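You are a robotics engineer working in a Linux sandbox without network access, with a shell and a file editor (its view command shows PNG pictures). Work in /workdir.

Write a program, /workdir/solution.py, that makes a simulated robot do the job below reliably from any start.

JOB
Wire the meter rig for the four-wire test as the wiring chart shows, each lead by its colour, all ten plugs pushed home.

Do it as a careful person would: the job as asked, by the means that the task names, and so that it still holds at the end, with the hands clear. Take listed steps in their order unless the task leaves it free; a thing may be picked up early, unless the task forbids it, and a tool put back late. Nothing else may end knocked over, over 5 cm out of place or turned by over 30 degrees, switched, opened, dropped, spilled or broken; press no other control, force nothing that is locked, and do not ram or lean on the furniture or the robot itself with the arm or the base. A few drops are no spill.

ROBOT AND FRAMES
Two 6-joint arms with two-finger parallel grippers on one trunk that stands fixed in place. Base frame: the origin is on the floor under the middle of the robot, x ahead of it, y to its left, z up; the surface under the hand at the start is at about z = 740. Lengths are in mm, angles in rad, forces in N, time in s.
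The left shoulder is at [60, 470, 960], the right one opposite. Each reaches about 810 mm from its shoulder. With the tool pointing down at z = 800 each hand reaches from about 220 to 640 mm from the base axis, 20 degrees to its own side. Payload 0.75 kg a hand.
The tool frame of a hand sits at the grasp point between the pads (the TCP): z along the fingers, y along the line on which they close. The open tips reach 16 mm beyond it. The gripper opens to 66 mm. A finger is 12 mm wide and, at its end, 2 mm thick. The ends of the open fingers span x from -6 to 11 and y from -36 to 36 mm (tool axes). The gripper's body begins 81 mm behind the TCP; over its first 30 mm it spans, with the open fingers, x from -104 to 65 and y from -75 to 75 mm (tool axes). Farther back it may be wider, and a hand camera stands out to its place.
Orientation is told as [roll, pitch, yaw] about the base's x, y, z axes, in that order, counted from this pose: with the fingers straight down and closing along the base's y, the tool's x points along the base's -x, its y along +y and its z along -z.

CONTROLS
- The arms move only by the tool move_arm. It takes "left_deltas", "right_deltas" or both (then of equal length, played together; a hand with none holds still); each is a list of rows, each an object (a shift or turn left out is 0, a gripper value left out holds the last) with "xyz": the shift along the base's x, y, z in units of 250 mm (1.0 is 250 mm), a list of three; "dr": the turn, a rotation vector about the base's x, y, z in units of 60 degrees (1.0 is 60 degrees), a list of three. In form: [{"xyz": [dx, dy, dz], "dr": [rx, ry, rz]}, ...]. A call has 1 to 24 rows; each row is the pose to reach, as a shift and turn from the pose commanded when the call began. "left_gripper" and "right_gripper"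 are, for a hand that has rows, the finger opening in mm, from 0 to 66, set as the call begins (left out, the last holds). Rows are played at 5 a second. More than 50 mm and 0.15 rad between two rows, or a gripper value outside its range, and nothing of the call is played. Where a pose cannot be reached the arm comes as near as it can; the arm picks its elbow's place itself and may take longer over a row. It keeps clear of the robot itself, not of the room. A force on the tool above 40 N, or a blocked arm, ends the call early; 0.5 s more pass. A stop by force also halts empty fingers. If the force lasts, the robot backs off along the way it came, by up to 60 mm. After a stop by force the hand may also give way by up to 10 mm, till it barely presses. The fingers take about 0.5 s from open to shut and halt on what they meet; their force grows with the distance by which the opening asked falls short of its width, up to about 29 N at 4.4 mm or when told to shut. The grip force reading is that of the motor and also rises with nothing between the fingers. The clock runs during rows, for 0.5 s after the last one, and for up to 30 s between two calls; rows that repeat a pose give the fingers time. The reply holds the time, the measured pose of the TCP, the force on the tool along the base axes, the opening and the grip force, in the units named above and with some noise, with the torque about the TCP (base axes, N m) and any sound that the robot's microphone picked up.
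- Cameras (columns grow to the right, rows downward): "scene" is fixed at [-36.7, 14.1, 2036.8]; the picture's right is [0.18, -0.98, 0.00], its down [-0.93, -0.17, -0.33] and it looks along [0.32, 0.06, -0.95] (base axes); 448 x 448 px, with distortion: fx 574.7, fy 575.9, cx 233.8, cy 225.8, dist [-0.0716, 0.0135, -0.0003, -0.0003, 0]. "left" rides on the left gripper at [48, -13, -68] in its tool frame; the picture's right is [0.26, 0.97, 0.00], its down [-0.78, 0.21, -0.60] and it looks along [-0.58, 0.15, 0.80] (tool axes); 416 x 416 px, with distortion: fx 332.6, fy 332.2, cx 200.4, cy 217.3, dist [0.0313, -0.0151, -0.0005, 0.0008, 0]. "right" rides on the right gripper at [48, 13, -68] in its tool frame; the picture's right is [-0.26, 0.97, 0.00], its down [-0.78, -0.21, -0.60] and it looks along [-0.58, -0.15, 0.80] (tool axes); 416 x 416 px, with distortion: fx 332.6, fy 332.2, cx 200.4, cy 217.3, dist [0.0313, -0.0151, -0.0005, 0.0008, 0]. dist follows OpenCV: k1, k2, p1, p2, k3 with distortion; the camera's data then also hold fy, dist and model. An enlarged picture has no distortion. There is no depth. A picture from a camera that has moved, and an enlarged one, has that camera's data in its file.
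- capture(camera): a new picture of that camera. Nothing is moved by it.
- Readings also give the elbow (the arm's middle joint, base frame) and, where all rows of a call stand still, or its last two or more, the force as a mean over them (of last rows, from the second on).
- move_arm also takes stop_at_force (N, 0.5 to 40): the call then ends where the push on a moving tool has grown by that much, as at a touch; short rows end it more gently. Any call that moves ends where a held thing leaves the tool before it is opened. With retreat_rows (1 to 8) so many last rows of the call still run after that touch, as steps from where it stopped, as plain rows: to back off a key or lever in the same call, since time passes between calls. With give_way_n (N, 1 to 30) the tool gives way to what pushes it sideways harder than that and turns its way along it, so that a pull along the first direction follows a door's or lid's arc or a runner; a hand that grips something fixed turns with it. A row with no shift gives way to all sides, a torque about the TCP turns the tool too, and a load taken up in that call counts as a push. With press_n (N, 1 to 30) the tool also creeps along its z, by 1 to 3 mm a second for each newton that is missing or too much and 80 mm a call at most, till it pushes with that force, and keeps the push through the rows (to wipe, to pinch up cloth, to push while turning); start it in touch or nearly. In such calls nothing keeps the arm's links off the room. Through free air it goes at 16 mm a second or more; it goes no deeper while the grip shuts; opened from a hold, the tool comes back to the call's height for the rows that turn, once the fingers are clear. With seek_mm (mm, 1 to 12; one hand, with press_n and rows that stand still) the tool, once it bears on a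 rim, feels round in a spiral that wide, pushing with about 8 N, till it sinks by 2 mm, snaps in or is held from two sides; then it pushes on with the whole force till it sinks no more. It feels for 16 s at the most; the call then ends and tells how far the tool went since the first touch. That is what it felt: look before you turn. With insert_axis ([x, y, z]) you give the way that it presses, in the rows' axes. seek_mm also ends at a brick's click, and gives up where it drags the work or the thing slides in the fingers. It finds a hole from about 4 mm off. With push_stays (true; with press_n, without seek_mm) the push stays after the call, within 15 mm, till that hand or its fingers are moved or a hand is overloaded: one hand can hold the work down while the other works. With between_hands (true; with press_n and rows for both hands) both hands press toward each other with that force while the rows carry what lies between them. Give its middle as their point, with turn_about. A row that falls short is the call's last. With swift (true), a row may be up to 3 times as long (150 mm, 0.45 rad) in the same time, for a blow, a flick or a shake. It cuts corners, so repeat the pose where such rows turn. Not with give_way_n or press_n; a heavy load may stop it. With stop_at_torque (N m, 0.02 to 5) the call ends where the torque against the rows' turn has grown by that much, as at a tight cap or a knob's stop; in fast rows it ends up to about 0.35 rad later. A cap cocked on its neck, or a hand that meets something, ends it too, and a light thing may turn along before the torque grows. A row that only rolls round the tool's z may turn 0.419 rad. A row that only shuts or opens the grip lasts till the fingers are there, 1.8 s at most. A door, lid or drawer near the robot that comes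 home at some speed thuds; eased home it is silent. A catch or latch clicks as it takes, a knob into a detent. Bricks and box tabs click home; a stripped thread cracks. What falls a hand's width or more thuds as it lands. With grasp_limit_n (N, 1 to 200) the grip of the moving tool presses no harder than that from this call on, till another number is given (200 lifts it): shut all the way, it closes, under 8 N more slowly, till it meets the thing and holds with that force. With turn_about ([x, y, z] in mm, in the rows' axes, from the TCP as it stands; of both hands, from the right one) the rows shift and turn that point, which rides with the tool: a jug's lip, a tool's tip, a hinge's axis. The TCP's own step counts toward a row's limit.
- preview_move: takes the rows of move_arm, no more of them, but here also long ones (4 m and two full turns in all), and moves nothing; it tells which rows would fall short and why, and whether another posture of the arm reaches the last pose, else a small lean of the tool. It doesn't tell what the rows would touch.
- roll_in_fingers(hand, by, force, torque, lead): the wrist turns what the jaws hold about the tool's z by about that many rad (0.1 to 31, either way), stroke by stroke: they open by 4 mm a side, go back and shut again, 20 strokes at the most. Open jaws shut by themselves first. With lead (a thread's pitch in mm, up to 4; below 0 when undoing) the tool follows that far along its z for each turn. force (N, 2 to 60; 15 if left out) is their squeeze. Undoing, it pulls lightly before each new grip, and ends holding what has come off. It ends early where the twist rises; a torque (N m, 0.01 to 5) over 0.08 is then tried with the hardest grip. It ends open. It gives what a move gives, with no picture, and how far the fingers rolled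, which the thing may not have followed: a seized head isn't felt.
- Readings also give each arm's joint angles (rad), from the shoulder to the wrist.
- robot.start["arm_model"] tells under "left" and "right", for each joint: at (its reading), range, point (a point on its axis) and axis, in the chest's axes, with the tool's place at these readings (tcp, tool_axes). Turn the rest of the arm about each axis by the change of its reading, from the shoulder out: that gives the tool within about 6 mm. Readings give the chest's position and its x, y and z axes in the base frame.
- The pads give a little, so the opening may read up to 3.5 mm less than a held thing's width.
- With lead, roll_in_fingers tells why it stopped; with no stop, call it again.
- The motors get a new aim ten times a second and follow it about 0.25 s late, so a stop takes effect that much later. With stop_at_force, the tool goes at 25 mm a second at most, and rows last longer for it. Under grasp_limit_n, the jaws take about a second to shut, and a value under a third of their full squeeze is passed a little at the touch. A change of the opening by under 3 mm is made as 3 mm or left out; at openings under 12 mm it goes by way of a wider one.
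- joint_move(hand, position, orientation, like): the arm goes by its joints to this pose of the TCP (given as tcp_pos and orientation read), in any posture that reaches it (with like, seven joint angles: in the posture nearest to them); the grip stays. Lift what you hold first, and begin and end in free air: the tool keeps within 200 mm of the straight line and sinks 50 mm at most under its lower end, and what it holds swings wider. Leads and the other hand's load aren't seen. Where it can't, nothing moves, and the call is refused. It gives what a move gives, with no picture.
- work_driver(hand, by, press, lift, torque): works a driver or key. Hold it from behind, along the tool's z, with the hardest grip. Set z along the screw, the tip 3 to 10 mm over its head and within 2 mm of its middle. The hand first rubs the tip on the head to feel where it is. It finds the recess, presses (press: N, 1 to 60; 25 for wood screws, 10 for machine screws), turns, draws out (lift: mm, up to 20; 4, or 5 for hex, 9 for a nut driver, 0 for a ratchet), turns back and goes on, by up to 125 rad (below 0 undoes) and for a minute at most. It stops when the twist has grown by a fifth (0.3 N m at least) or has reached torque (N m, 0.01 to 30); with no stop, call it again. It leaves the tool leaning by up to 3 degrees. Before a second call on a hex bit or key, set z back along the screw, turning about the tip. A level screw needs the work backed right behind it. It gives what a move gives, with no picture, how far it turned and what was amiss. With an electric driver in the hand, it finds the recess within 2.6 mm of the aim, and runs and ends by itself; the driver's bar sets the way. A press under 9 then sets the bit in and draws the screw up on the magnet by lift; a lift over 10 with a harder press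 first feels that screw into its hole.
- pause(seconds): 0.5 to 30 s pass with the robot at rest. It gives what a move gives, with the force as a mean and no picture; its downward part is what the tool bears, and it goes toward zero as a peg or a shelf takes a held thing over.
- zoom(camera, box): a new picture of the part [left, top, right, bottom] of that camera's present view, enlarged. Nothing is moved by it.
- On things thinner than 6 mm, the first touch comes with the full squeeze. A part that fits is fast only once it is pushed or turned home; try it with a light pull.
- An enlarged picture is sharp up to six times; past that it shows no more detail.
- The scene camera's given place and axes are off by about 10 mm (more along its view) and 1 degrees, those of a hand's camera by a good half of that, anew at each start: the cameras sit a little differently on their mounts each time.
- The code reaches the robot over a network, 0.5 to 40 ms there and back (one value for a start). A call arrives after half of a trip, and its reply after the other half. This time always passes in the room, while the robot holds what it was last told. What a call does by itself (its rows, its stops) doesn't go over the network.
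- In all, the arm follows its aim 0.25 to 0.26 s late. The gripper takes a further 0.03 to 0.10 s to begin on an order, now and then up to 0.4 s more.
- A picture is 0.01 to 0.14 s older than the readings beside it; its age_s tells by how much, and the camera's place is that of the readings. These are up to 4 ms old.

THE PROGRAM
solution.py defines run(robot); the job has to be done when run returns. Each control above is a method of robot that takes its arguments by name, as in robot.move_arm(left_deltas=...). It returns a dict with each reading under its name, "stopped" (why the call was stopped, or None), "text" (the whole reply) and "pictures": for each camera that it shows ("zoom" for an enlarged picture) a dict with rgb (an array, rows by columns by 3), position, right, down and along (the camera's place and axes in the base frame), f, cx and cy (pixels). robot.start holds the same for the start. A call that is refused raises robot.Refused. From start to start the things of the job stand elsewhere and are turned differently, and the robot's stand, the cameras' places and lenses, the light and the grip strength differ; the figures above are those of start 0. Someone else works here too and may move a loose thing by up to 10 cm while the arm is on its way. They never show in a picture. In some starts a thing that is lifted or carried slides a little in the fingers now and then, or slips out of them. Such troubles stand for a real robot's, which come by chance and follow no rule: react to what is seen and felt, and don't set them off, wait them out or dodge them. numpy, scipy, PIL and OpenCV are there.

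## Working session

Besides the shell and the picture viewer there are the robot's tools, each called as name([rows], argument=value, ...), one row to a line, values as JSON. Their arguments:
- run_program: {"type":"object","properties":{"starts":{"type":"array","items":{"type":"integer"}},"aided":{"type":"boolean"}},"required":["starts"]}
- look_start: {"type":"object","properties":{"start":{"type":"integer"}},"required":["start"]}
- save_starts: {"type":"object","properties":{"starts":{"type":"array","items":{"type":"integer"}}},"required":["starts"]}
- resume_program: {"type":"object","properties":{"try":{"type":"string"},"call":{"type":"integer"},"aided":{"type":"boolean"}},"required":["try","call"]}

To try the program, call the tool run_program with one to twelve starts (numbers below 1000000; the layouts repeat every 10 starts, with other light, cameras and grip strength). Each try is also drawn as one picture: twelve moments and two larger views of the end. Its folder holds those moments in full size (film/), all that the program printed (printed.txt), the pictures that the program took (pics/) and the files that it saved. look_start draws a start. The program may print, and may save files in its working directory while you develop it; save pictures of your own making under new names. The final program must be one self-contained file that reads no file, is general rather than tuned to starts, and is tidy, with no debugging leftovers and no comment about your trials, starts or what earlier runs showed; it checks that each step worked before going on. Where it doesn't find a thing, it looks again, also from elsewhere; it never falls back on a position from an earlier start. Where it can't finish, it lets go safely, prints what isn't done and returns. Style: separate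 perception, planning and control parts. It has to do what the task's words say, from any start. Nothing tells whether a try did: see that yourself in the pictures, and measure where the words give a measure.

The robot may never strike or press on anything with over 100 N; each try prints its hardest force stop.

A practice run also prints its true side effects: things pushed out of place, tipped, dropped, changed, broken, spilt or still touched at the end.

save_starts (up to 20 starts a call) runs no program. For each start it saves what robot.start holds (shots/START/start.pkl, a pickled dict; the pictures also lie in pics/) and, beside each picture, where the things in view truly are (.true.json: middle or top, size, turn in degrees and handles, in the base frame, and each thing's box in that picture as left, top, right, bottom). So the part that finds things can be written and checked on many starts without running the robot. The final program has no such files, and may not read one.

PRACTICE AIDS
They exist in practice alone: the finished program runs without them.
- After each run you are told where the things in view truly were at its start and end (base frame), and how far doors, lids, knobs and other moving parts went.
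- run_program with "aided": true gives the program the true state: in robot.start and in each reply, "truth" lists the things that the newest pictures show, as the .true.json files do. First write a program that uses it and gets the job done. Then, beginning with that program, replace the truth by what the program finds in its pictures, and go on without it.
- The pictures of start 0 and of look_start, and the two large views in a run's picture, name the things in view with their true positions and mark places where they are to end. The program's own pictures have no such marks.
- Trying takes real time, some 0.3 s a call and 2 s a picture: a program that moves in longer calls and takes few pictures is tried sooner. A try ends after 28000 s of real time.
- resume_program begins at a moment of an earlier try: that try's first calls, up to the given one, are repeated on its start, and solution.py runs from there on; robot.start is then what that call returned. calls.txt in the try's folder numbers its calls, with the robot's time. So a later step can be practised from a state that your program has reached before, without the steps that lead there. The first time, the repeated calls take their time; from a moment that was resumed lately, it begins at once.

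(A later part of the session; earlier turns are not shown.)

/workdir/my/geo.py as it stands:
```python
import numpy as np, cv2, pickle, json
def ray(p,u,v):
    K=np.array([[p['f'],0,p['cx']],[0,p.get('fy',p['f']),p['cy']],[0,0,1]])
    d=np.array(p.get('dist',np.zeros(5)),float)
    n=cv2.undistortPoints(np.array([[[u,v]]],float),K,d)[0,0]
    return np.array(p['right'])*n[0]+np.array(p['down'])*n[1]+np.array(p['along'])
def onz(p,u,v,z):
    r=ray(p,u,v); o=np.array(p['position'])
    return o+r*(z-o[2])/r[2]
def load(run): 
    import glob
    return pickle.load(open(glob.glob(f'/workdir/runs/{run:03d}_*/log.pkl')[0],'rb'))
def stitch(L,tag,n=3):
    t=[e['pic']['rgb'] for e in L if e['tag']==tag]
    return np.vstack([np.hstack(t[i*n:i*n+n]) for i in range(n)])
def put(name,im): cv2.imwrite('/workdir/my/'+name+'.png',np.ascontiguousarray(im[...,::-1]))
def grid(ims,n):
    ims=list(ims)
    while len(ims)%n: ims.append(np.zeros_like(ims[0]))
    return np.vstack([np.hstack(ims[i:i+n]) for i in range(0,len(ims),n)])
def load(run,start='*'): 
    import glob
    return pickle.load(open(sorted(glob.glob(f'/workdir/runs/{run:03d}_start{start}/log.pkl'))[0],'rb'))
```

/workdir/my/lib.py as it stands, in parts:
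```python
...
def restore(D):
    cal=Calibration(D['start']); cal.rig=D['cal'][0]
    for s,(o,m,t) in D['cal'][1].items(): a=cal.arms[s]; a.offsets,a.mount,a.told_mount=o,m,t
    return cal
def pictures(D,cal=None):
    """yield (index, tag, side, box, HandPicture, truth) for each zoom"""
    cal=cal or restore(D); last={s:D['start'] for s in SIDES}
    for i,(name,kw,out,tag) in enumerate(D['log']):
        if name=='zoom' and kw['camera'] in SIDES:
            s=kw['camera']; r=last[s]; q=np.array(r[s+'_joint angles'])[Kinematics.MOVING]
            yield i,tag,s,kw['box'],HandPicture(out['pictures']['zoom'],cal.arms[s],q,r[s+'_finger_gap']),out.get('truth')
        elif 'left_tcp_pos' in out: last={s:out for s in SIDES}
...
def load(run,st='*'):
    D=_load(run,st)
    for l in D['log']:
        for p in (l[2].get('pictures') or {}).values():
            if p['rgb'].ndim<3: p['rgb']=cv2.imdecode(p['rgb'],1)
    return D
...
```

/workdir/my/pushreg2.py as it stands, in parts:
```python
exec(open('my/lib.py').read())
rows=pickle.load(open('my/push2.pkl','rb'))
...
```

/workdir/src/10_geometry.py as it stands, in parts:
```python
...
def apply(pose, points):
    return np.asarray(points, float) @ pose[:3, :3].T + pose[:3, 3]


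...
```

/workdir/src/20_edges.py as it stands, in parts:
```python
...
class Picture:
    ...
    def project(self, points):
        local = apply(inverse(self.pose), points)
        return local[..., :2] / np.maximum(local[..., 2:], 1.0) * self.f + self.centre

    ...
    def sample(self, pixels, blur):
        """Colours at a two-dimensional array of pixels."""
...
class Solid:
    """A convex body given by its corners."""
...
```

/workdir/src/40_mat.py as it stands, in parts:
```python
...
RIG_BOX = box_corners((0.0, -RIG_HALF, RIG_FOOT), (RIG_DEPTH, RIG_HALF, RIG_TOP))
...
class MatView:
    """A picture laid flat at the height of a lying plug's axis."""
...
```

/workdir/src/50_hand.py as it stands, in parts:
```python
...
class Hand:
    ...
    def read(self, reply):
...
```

View /workdir/my/show.png

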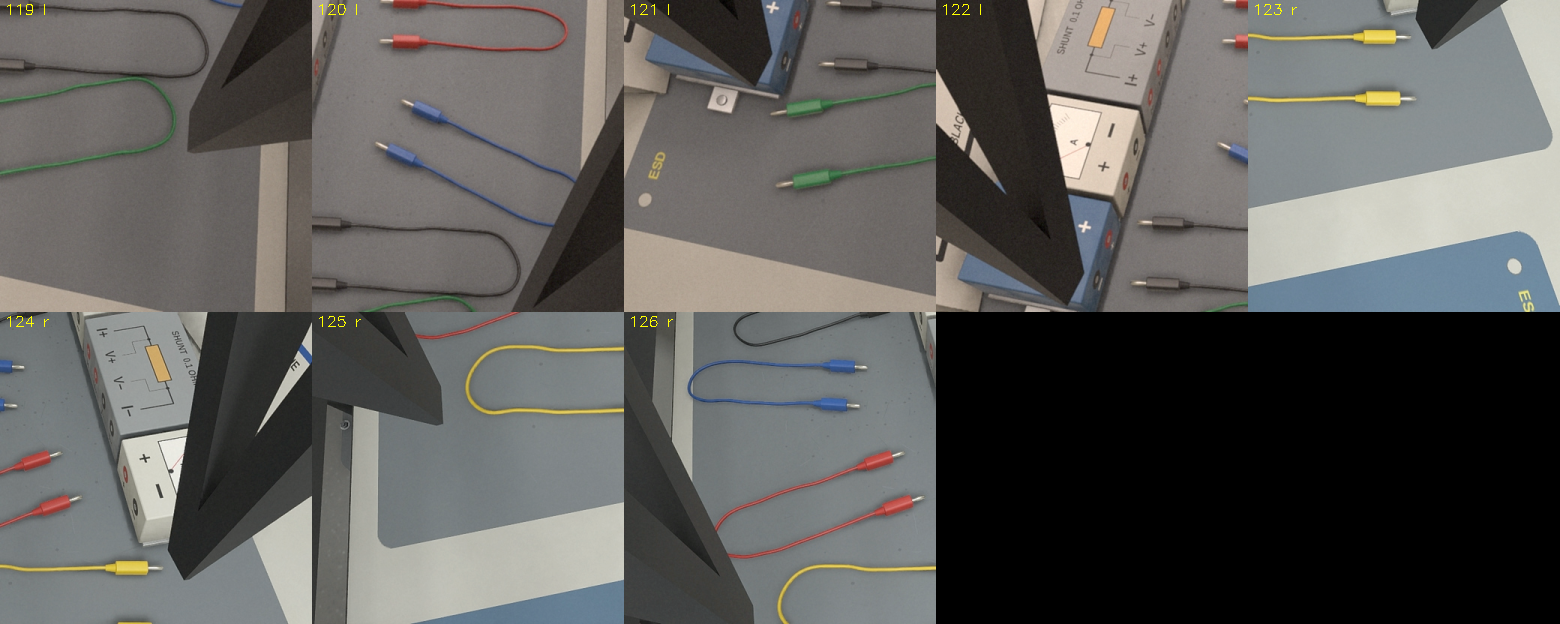

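```bash
cd /workdir && grep -n "LEAD_CONTRAST\|PIN_CONTRAST" src/*.py | head; sed -n '/^LEAD_CONTRAST/,/^def plug_edges/p' src/22_models.py; sed -n '/^def plug_edges/,/^def /p' src/22_models.py; python3 - <<'P'
exec(open('my/lib.py').read())
D=load(25,18); cal=restore(D)
S=[x for x in pictures(D,cal) if x[1]=='survey']
ims=[]
for i,tag,s,box,p,tr in (S[3],S[2],S[8*12+3],S[8*13+3]):
    v=MatView(p,cal,[Solid(apply(cal.rig,RIG_BOX))],(380,150),(520,290))
    c=p.sample(p.project(v.points),0.6)
    a=cv2.resize(np.clip(c*1.5,0,255).astype(np.uint8),(330,330),interpolation=cv2.INTER_NEAREST); b=cv2.resize((v.shares['black']*255).astype(np.uint8),(330,330),interpolation=cv2.INTER_NEAREST)
    ims+=[a,np.dstack([b]*3)]
put('show',grid(ims,4))
P
```

```text
src/22_models.py:10:LEAD_CONTRAST = {
src/22_models.py:17:PIN_CONTRAST, FINGER_CONTRAST = (0.33, 0.33, 0.33), (-0.33, -0.33, -0.33)
src/22_models.py:77:            contrast = PIN_CONTRAST if solid is PLUG_PIN else LEAD_CONTRAST[colour]
src/40_mat.py:134:    steps = (inside - outside) @ LEAD_CONTRAST[colour]
src/40_mat.py:135:    steps = np.where(edges.points[:, 0] > 0.1, ((inside - outside) @ PIN_CONTRAST - steps) / 20.0,
src/42_cords.py:5:    votes, counts = {colour: 0.0 for colour in LEAD_CONTRAST}, 0.0
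LEAD_CONTRAST = {
    "black": (-0.1, -0.3, -0.6),
    "red": (1.0, -0.5, -0.5),
    "yellow": (0.5, 0.5, -1.0),
    "green": (-0.6, 1.0, -0.4),
    "blue": (-0.6, -0.4, 1.0),
}
PIN_CONTRAST, FINGER_CONTRAST = (0.33, 0.33, 0.33), (-0.33, -0.33, -0.33)


def finger_corners(gap, sign, height):
    """Corners, in the tool frame, of the last stretch of one finger."""
    corners = []
    for up in (0.0, height):
        for x in (TIP_FRONT - 0.36 * up, TIP_REAR + 0.194 * up):
            for y in (0.099 * up, TIP_THICKNESS + 0.449 * up):
                corners.append((x, sign * (gap / 2 - 0.06 + y), TIP_Z - up))
    return np.array(corners)


def finger_solids(tool, gap):
    return [Solid(apply(tool, finger_corners(gap, sign, 85.0))) for sign in (1, -1)]


def finger_edges(gap):
    """The fingers' silhouette near their ends."""
    solids = [Solid(finger_corners(gap, sign, 40.0)) for sign in (1, -1)]

    def edges_from(eye):
        parts = []
        for solid in solids:
            points, outward, tangents = solid.outline(eye, 0.5)
            edges = Edges(points, outward, tangents, np.tile(FINGER_CONTRAST, (len(points), 1)))
            parts.append(pick_edges(edges, points[:, 2] > TIP_Z - 33.0))
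        return join_edges(parts)
    return edges_from


def lathe(profile, square=0.0):
    """A solid about the x axis from (x, radius) pairs; square pushes its four quarters apart."""
    angles = np.radians(np.add.outer(np.arange(0, 360, 90), [1.0, 30.0, 60.0, 89.0])).ravel()
    ring = np.c_[np.cos(angles), np.sin(angles)]
    return Solid([(x, *point) for x, radius in profile for point in ring * radius + np.sign(ring) * square])


PLUG_BODY = lathe([(-BODY_LENGTH, 2.3), (0.6 - BODY_LENGTH, 2.9), (-0.6, 2.9), (0.0, 2.3)], BODY_HALF - 2.9)
PLUG_RELIEF = lathe([(-PLUG_LENGTH, 3.0), (-BODY_LENGTH, 4.47)])
PLUG_PIN = lathe([(0.0, 1.8), (8.0, 2.14), (PIN_LENGTH - 2.5, 2.05), (PIN_LENGTH, 1.1)])
CORD_STUB = lathe([(-PLUG_LENGTH - 15.0, 2.0), (-PLUG_LENGTH, 1.6)])


def plug_edges(colour, seated=False):
def plug_edges(colour, seated=False):
    """A plug's silhouette; of one that is seated, only what stands clear of the socket."""
    solids = [PLUG_BODY, PLUG_RELIEF] + [PLUG_PIN] * (not seated)

    def edges_from(eye):
        parts = []
        for solid in solids:
            points, outward, tangents = solid.outline(eye, 0.5)
            keep = np.hypot(points[:, 1], points[:, 2]) > (0.0 if solid is PLUG_PIN else 2.0)
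            for other in solids:
                if other is not solid:
                    keep &= ~other.crossed(eye, points, 0.3, beyond=True)
            if solid is PLUG_RELIEF:
                keep &= ~CORD_STUB.crossed(eye, points, 0.3, beyond=True)
            if seated:
                keep &= points[:, 0] < -9.0
            contrast = PIN_CONTRAST if solid is PLUG_PIN else LEAD_CONTRAST[colour]
            parts.append(pick_edges(Edges(points, outward, tangents, np.tile(contrast, (len(points), 1))), keep))
        return join_edges(parts)
    return edges_from


def bar(y, v, width, height):
```

View /workdir/my/show.png

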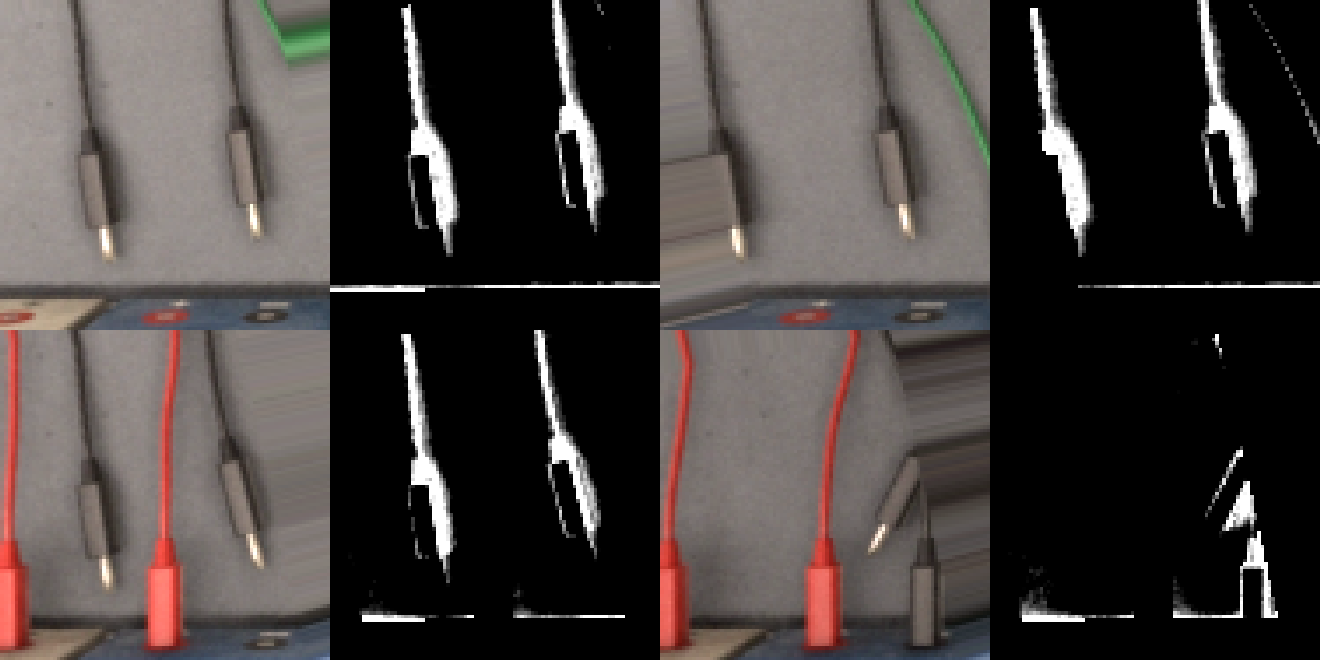

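```bash
cd /workdir; wc -l src/*; cat build.sh; ls exp my
```

```text
    40 src/00_head.py
   131 src/10_geometry.py
   165 src/20_edges.py
   146 src/22_models.py
    93 src/24_rig.py
   141 src/30_calibration.py
   229 src/40_mat.py
    28 src/42_cords.py
    38 src/43_chart.py
   274 src/45_plan.py
   179 src/50_hand.py
   171 src/60_bench.py
   372 src/70_work.py
  2007 total
#!/bin/bash
# usage: build.sh [extra files appended after src]
cd /workdir
python3 - "$@" <<'P'
import glob,sys
parts=[open(f).read().strip('\n') for f in sorted(glob.glob('src/*.py'))+sys.argv[1:]]
open('solution.py','w').write('\n\n\n'.join(parts)+'\n')
P
python3 -c "import ast;ast.parse(open('/workdir/solution.py').read())" && wc -l solution.py
exp:
base.py
cal.py
e10.py
e11.py
e12.py
e13.py
e2.py
e3.py
e4.py
e5.py
e6.py
e7.py
e8.py
e9.py
kin.py
par.py
res.py
spy.py

my:
a.png
b.png
cal1.pkl
cal1.py
ed.py
fing.py
fing2.py
forces.py
frame.pkl
geo.py
id1.py
id2.py
ins.py
lib.py
meas.py
push.pkl
push2.pkl
pushA.npy
pushdata.py
pushes.py
pushheld.py
pushreg.py
pushreg2.py
rect.npz
rect.py
rigposes.pkl
scenes0.png
scenes1.png
scenes2.png
scenes3.png
seat.png
seg.sh
sfm.pkl
sfm.py
show.png
show.py
stiff.pkl
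stiff.py
stiff2.py
sum.py
t_chart.py
t_col.py
t_cord.py
t_cov.py
t_det.py
t_det2.py
t_fing.py
t_lay.py
t_mv.py
t_mv2.py
t_plan.py
t_plug.py
t_plug2.py
t_push.py
t_reach.py
t_rig.py
t_s.py
t_s2.py
t_search.py
t_seat.py
t_stand.py
t_starts.py
t_sv.py
t_tug.py
t_z.py
tilts.py
tilts2.py
top.py
track.py
v11.py
v11b.py
v11c.py
```

```bash
cd /workdir; sed -n 1,520p src/70_work.py
```

```text
# ======================================================================
# Control: pushing a plug into a socket
# ======================================================================


class Insertion:
    """One hand's try at putting the plug that it holds into a socket.

    The arm is soft and gives under the push, and a plug that is askew by two degrees jams.
    """

    BORE_DEPTH, DETENT, SAG = 6.5, 3.5, 0.4
    RIM_PUSH, USUAL_PUSH, HARDEST_PUSH, SWAY = 9.0, 16.0, 22.0, 4.0
    HIGHEST_READING, LONGEST_LEAD, MOST_SINKS = 35.0, 72.0, 12

    def __init__(self, hand, held, seat, axes):
        self.hand, self.held, self.seat, self.axes = hand, held, shifted(seat, -self.SAG * Z), axes
        self.tip, self.pin, self.axis = apply(held, PLUG_TIP), apply(held, 0.5 * PLUG_TIP), axes[:, 0]
        slanted = axes.T @ (self.axis + 0.45 * unit((seat[:3, 3] - hand.model.kinematics.points[0]) * (X + Y)))
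        self.slant = slanted[1] / slanted[0]

    def tip_place(self):
        """Where the pin's tip is from the mouth of the socket, along the rig's axes."""
        return self.axes.T @ (apply(self.hand.pose, self.tip) - self.seat[:3, 3])

    def give(self, point):
        return self.axes.T @ self.hand.compliance(point, self.hand.pose)[:3] @ self.axes

    def leaning(self, depth):
        """The tool pose with the pin's tip at that depth, leaned so that the push will set it straight."""
        push = self.USUAL_PUSH * self.axes @ (1.0, self.slant, 0.0)
        twist = self.hand.compliance(self.tip, self.seat @ inverse(self.held))[3:] @ push
        at_tip = pose_of(turn(twist) @ self.seat[:3, :3], self.seat[:3, 3] + depth * self.axis)
        return along(at_tip, -PIN_LENGTH) @ inverse(self.held)

    def line_up(self):
        self.hand.move(self.leaning(-20.0))
        for out in (13.0, 7.0, 2.0):
            self.hand.slide(-self.axes @ (self.tip_place() + out * X), self.tip)

    def enter(self):
        """Feel the tip into the socket; returns the force reading of free travel, or None if it meets the rim."""
        hand, give, first = self.hand, self.give(self.tip)[:, 0], self.tip_place()[0]
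        command, trim, free = np.zeros(3), np.zeros(3), [hand.force]
        for _ in range(20):
            place = self.tip_place()
            force = max(0.0, command[0] - place[0] + first) / give[0]
            debug(f'   enter {place[0] - PIN_LENGTH:.1f} N {force:.1f}', place[1:], hand.force, debug_truth(hand))
            if place[0] > self.BORE_DEPTH:
                return np.mean(free[-3:], axis=0)
            if place[0] < 1.5:
                free.append(hand.force)
            trim[1:] -= 0.6 * place[1:] * (force < 2.0)
            advance = max(2.0, 0.8 * give[0] * (force > 1.0))
            wanted = np.r_[command[0] + advance, give[1:] * (force + 0.5 * advance / give[0])] + trim
            if force > self.RIM_PUSH or hand.press(self.axes @ (wanted - command)):
                break
            command = wanted
        debug('  rim')
        return None

    def drive(self, free):
        """Push harder and harder, then sway and sink till the plug runs true; returns whether it snapped in."""
        hand, give, level, sinks = self.hand, self.give(self.pin), self.tip_place()[2], 0
        hand.has_heard("snap")
        for _ in range(40):
            force, rise = self.axes.T @ (free - hand.force), self.tip_place()[2] - level
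            debug(f'   push {self.tip_place()[0] - PIN_LENGTH:.1f} N {force[0]:.1f}', np.r_[force[1:], rise], hand.force, hand.heard, debug_truth(hand))
            if "snap" in hand.heard or sinks > self.MOST_SINKS or rise < -2.5:
                break
            room = min(self.HARDEST_PUSH - force[0], self.HIGHEST_READING - np.linalg.norm(hand.force),
                       (self.LONGEST_LEAD - hand.lead) / 3.0)
            sinks += bool(sinks or room < 2.0)
            more, aside = min(0.7 * room, 1.5), self.slant * force[0] + self.SWAY * np.sin(sinks) - force[1]
            shift = self.axes @ give @ (more, self.slant * more + np.clip(0.7 * aside, -3.5, 3.5), 0.0)
            if hand.press(shift - (0.8 if sinks else 0.6 * rise) * Z):
                break
        debug('  pushed', f'N {force[0]:.1f}', hand.force, np.linalg.norm(hand.force).round(1), hand.heard, 'bend', hand.angles[2].round(2), 'sways', sinks, hand.reply['stopped'] and 'STOP')
        hand.unload(self.pin)
        return hand.has_heard("snap")

    def regrip(self):
        """Let the plug right itself in the socket, and take it anew; returns the force reading of free travel."""
        hand, depth = self.hand, min(self.tip_place()[0], PIN_LENGTH - self.DETENT)
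        hand.grip(PICK_GAP)
        hand.relax()
        hand.move(self.leaning(depth - 8.0))
        for back in (5.0, 2.0, 0.0):
            hand.slide(self.axes @ ((depth - back) * X - self.tip_place()), self.tip)
        free = hand.force
        hand.grip(0.0, rows=4)
        return free

    def push_home(self, free=None):
        """Push the plug on from part way in; returns whether it snapped in."""
        for _ in range(3):
            free = self.regrip() if free is None else free
            if self.hand.holds_plug and self.drive(free):
                return True
            free = None
        return False

    def pull_out(self):
        """Draw the plug straight back, clear of the socket; returns whether it came."""
        hand = self.hand
        hand.unload(self.tip)
        while self.tip_place()[0] > 4.0:
            if (np.linalg.norm(hand.force) > self.HIGHEST_READING - 6.0 or hand.lead > self.LONGEST_LEAD - 10.0
                    or hand.press(self.axes @ (self.give(self.tip) @ (-1.5, -1.5 * self.slant, 0.0) - X))):
                hand.unload(self.tip)
                return False
        hand.relax()
        hand.slide(-self.axes @ (self.tip_place() + 28.0 * X), self.tip, pace=6.0)
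        return True


# ======================================================================
# Control: the job
# ======================================================================


class Wirer:
    """Takes the plugs to their sockets, one checked step at a time."""

    LIFT, LANE = 58.0, 85.0
    ORBITS = (0.5, 0.0, -0.45, 0.15)
    AIMS = ((0.0, 0.0), (0.0, -0.6), (1.5, 0.0), (-1.5, 0.0), (0.0, 1.4), (0.0, -1.8))
    CORD_DRAG, PLUG_DRAG = 14.0, 40.0
    MOST_STEPS, MOST_TUGS = 70, 10

    def __init__(self, bench, wiring):
        self.bench, self.wiring, self.calibration = bench, wiring, bench.calibration
        self.planner = Planner(bench.calibration, wiring, bench.seated)

    def grasp(self, hand, plug, view=None):
        found = self.planner.grasp(hand.side, plug, view)
        if not found:
            raise Trouble(f"the {hand.side} hand cannot take the {plug.colour} plug")
        return found[0]

    def approach(self, hand, plug):
        """Hover over a loose plug until two pictures agree on how it lies; returns it and the grasp."""
        pictures, grasp = [], self.grasp(hand, plug)
        for orbit in self.ORBITS:
            hand.travel(self.planner.hover(hand.side, plug, grasp, orbit), gap=WIDE_GAP)
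            seen, view = self.bench.look_again(hand, plug)
            if not seen:
                continue
            pictures.append(view.picture)
            exact = fit_lying_plug(pictures[-2:], seen) if len(pictures) > 1 else None
            if exact:
                return exact, self.grasp(hand, exact, view)
            found = self.planner.grasp(hand.side, seen)
            plug, grasp = (seen, found[0]) if found else (plug, grasp)
        raise Trouble(f"the pictures do not agree on how the {plug.colour} plug lies")

    def lower(self, hand, tool, gap):
        """Lower the open fingers to a tool pose; returns whether they got there."""
        place = apply(tool, FINGERTIP)
        hand.move(shifted(tool, 60.0 * Z), shifted(tool, 40.0 * Z), gap=gap, hold=1)
        hand.move(shifted(tool, 22.0 * Z))
        for up in (12.0, 4.0, 0.0):
            hand.slide(place + up * Z - apply(hand.pose, FINGERTIP), FINGERTIP)
            debug_if(apply(hand.pose, FINGERTIP)[2] > place[2] + up + 3.0, '  high', up, apply(hand.pose, FINGERTIP)[2] - place[2] - up, hand.force)
            if apply(hand.pose, FINGERTIP)[2] > place[2] + up + 5.5:
                return False
        way = hand.bring(FINGERTIP, place, 1.3, tries=2)
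        debug('  down', way, hand.force)
        return np.linalg.norm(way) <= 3.5

    def close_on(self, hand, plug, tool):
        """Take hold of a plug; returns its pose in the tool frame."""
        if not self.lower(hand, tool, PICK_GAP):
            raise Trouble(f"the fingers do not get down to the {plug.colour} plug")
        hand.grip(0.0, rows=4)
        debug('  gap', hand.gap)
        if not hand.holds_plug:
            raise Trouble(f"the fingers shut to {hand.gap:.1f} mm instead of on the {plug.colour} plug")
        return squared(inverse(hand.pose) @ plug.pose)

    def lift(self, hand, plug):
        """Raise a plug that has just been gripped, first drawing it from under any that are home."""
        under = max(apply(inverse(self.calibration.rig) @ plug.pose, PLUG_BOX)[:, 0]) + PLUG_LENGTH
        if under > 0 and any(self.planner.lies_before(plug, socket, 85.0, 35.0) for socket in self.bench.seated):
            hand.slide(7.0 * Z)
            hand.slide(-under * self.calibration.rig[:3, 0])
            hand.slide((self.LIFT - 7.0) * Z, hold=1)
        else:
            hand.slide(self.LIFT * Z, hold=1)

    def carry(self, hand, held, goal):
        """Take the plug to a pose by way of the lane before the rig, high enough to clear all plugs."""
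        rig, route = self.calibration.rig, []
        for pose in (hand.pose @ held, goal):
            ahead, _, up = apply(inverse(rig), pose[:3, 3])
            way = min(0.0, -self.LANE - ahead), 0.0, RIG_FOOT + BODY_HALF + self.LIFT - up
            route.append(shifted(pose, rig[:3, :3] @ way))
        above = shifted(goal, (route[1][2, 3] - goal[2, 3]) * Z)
        hand.move(*(pose @ inverse(held) for pose in (*route, above, goal)), pace=18.0, hold=1, most_drag=self.PLUG_DRAG)

    def withdraw(self, hand, distance=55.0):
        """Open the fingers a little and draw them back along themselves."""
        hand.grip(PICK_GAP)
        hand.relax()
        hand.slide(-15.0 * hand.pose[:3, 2], pace=8.0)
        hand.move(shifted(hand.pose, (distance - 15.0) * Z), hold=1)

    def lay_down(self, hand, held, place):
        self.carry(hand, held, shifted(place, 22.0 * Z))
        middle = apply(held, PLUG_MIDDLE)
        for up in (10.0, 2.0):
            hand.slide(apply(place, PLUG_MIDDLE) + up * Z - apply(hand.pose, middle), middle)
        self.withdraw(hand, Planner.HOVER)

    def leave_in(self, hand, socket, snapped):
        """Let go of a plug in a socket, and see how it sits."""
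        colour = self.wiring[socket]
        if snapped:
            self.bench.seated[socket] = Plug(colour, self.calibration.socket(socket), 0.0)
            self.planner.forgive(colour)
        self.withdraw(hand)
        self.bench.see_socket(hand, socket, colour)

    def finish(self, insertion, socket, free=None):
        """Push home a plug that is part way in, or else draw it out; returns whether the hand has left it in."""
        snapped = insertion.push_home(free)
        if not snapped and insertion.hand.holds_plug and insertion.pull_out():
            return False
        self.leave_in(insertion.hand, socket, snapped)
        return True

    def plug_in(self, hand, socket, held):
        """Carry the held plug to its socket and push it home; returns None then, else how it is held."""
        axes = self.calibration.rig[:3, :3]
        for aim in (None, *self.AIMS):
            seen = self.bench.see_held(hand, self.wiring[socket], held)
            seat = None if seen is None else self.planner.seat(hand.side, socket, seen)
            held = held if seen is None else seen
            if seat is None:
                break
            if aim is None:
                self.carry(hand, held, along(seat, -46.0))
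                continue
            insertion = Insertion(hand, held, shifted(seat, axes[:, 1:] @ aim), axes)
            insertion.line_up()
            free = insertion.enter()
            if free is None:
                insertion.pull_out()
            elif self.finish(insertion, socket, free):
                return None
        return held

    def take_step(self, hand, step):
        """Pick a loose plug up, and plug it in or lay it down elsewhere."""
        colour = step.plug.colour
        plug, grasp = self.approach(hand, step.plug)
        debug('  grasp', np.degrees(grasp[:2]), float(grasp[2]), grasp[3], pose_step(plug.pose) * DEG)
        held = self.close_on(hand, plug, plug.pose @ tool_on_plug(grasp))
        self.planner.note_moved(colour)
        self.lift(hand, plug)
        if step.socket is None:
            seen = self.bench.see_held(hand, colour, held)
            held = held if seen is None else seen
        else:
            held = self.plug_in(hand, step.socket, held)
            if held is None:
                return
        place = self.planner.resting_place(step, held, hand.pose, self.bench.loose, self.bench.views)
        if place is None:
            raise Trouble(f"there is no place to lay the {colour} plug down")
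        debug('  lay', pose_step(place) * DEG)
        self.lay_down(hand, held, place)
        if step.socket is not None:
            raise Trouble(f"the {colour} plug did not go into its socket")

    def push_again(self, hand, step):
        """Take hold of a plug that stands out of its socket and push it home, or else put it in anew."""
        socket = self.calibration.socket(step.socket)
        del self.bench.seated[step.socket]
        out = apply(inverse(socket), step.plug.pose[:3, 3])[0]
        plug = step.plug._replace(pose=along(socket, out))
        held = inverse(tool_on_plug(self.grasp(hand, plug)))
        insertion = Insertion(hand, held, socket, socket[:3, :3])
        tool = insertion.leaning(PIN_LENGTH + out)
        hand.travel(shifted(tool, Planner.HOVER * Z))
        self.close_on(hand, plug, tool)
        if not self.finish(insertion, step.socket) and self.plug_in(hand, step.socket, held) is not None:
            raise Trouble(f"the {plug.colour} plug did not go home")

    def tug(self, hand, tug):
        """Draw a plug into the open by its cord, as far as it comes with ease."""
        self.planner.forgive(tug.colour)
        hand.travel(shifted(tug.pinch, Planner.HOVER * Z))
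        self.lower(hand, tug.pinch, CORD_GAP)
        hand.grip(0.0, rows=4)
        debug('  gap', hand.gap)
        raised = shifted(hand.pose, (-20.0, 0.0, 50.0))
        hand.move(raised, shifted(tug.goal, 50.0 * Z), shifted(tug.goal, 15.0 * Z), pace=6.0, most_drag=self.CORD_DRAG)
        self.withdraw(hand, Planner.HOVER)

    def let_go(self, hand):
        """Leave in its socket or put down on the mat whatever is still held, and raise the hand."""
        hand.relax()
        ahead, aside, up = apply(inverse(self.calibration.rig) @ hand.pose, FINGERTIP)
        if hand.holds_plug:
            socket = np.argmin(np.abs(np.subtract(SOCKET_Y, aside)))
            if ahead > -BODY_LENGTH and np.hypot(aside - SOCKET_Y[socket], up) < BODY_HALF:
                return self.leave_in(hand, socket, snapped=False)
            if up > RIG_FOOT + 14.0:
                with suppress(Trouble):
                    hand.slide(min(0.0, -self.LANE - ahead) * self.calibration.rig[:3, 0])
                    hand.slide((RIG_FOOT + 10.0 - up) * Z)
        self.withdraw(hand, Planner.HOVER)

    def open_sockets(self):
        return [socket for socket in range(len(self.wiring)) if not self.bench.is_home(socket)]

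    def choose(self):
        """The method to go on with, the lead it deals with and its plan; None if there is none."""
        bench, planner = self.bench, self.planner
        for socket in self.open_sockets():
            if socket in bench.seated:
                side = planner.servers(socket)[0]
                return self.push_again, self.wiring[socket], Step(bench.seated[socket], socket, side, side)
        colours = {self.wiring[socket] for socket in self.open_sockets()}
        for look in (bench.survey, bench.search):
            debug_tag(look.__name__)
            look(colours)
            debug('loose', *(f'{p.colour[:3]}({middle_of(p)[0]:.0f},{middle_of(p)[1]:.0f},{np.degrees(heading_of(p.pose)):.0f};{p.score:.2f})' for p in bench.loose))
            step = planner.next_step(bench.loose)
            if step and planner.failures(step.plug.colour) < 4:
                return self.take_step, step.plug.colour, step
        unseen = self.open_sockets()
        bench.inspect(unseen, self.wiring)
        if any(socket in bench.seated for socket in unseen):
            return self.open_sockets() and self.choose()
        traces = trace_cords([view.picture for view in bench.views], self.calibration)
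        for colour in sorted(colours, key=lambda colour: -planner.failures(colour)):
            tug = len(planner.pinched) < self.MOST_TUGS and planner.tug(colour, bench.loose, traces)
            if tug:
                return self.tug, colour, tug
        return step and (self.take_step, step.plug.colour, step)

    def go_on(self):
        """Take the next step; returns whether there was one."""
        if any([hand.has_heard("pop") for hand in self.bench.hands.values()]) or not self.open_sockets():
            debug_tag('inspect')
            self.bench.inspect(list(self.bench.seated), self.wiring)
        choice = self.open_sockets() and self.choose()
        if not choice:
            return False
        method, colour, plan = choice
        debug('STEP', method.__name__, colour, *((middle_of(plan.plug)[:2].round(), plan[1:]) if isinstance(plan, Step) else (plan.side, pose_step(plan.pinch)[:2].round(), pose_step(plan.goal)[:2].round())))
        debug_tag('step')
        hand = self.bench.hands[plan.side]
        try:
            method(hand, plan)
        except Trouble as trouble:
            debug('TROUBLE', trouble)
            self.planner.setbacks[colour, plan.side] += 1
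            self.let_go(hand)
        self.bench.park(hand)
        return True

    def wire(self):
        for _ in range(self.MOST_STEPS):
            try:
                if not self.go_on():
                    return
            except Trouble as trouble:
                debug('TROUBLE2', trouble)
                self.bench.clear_hands()
```

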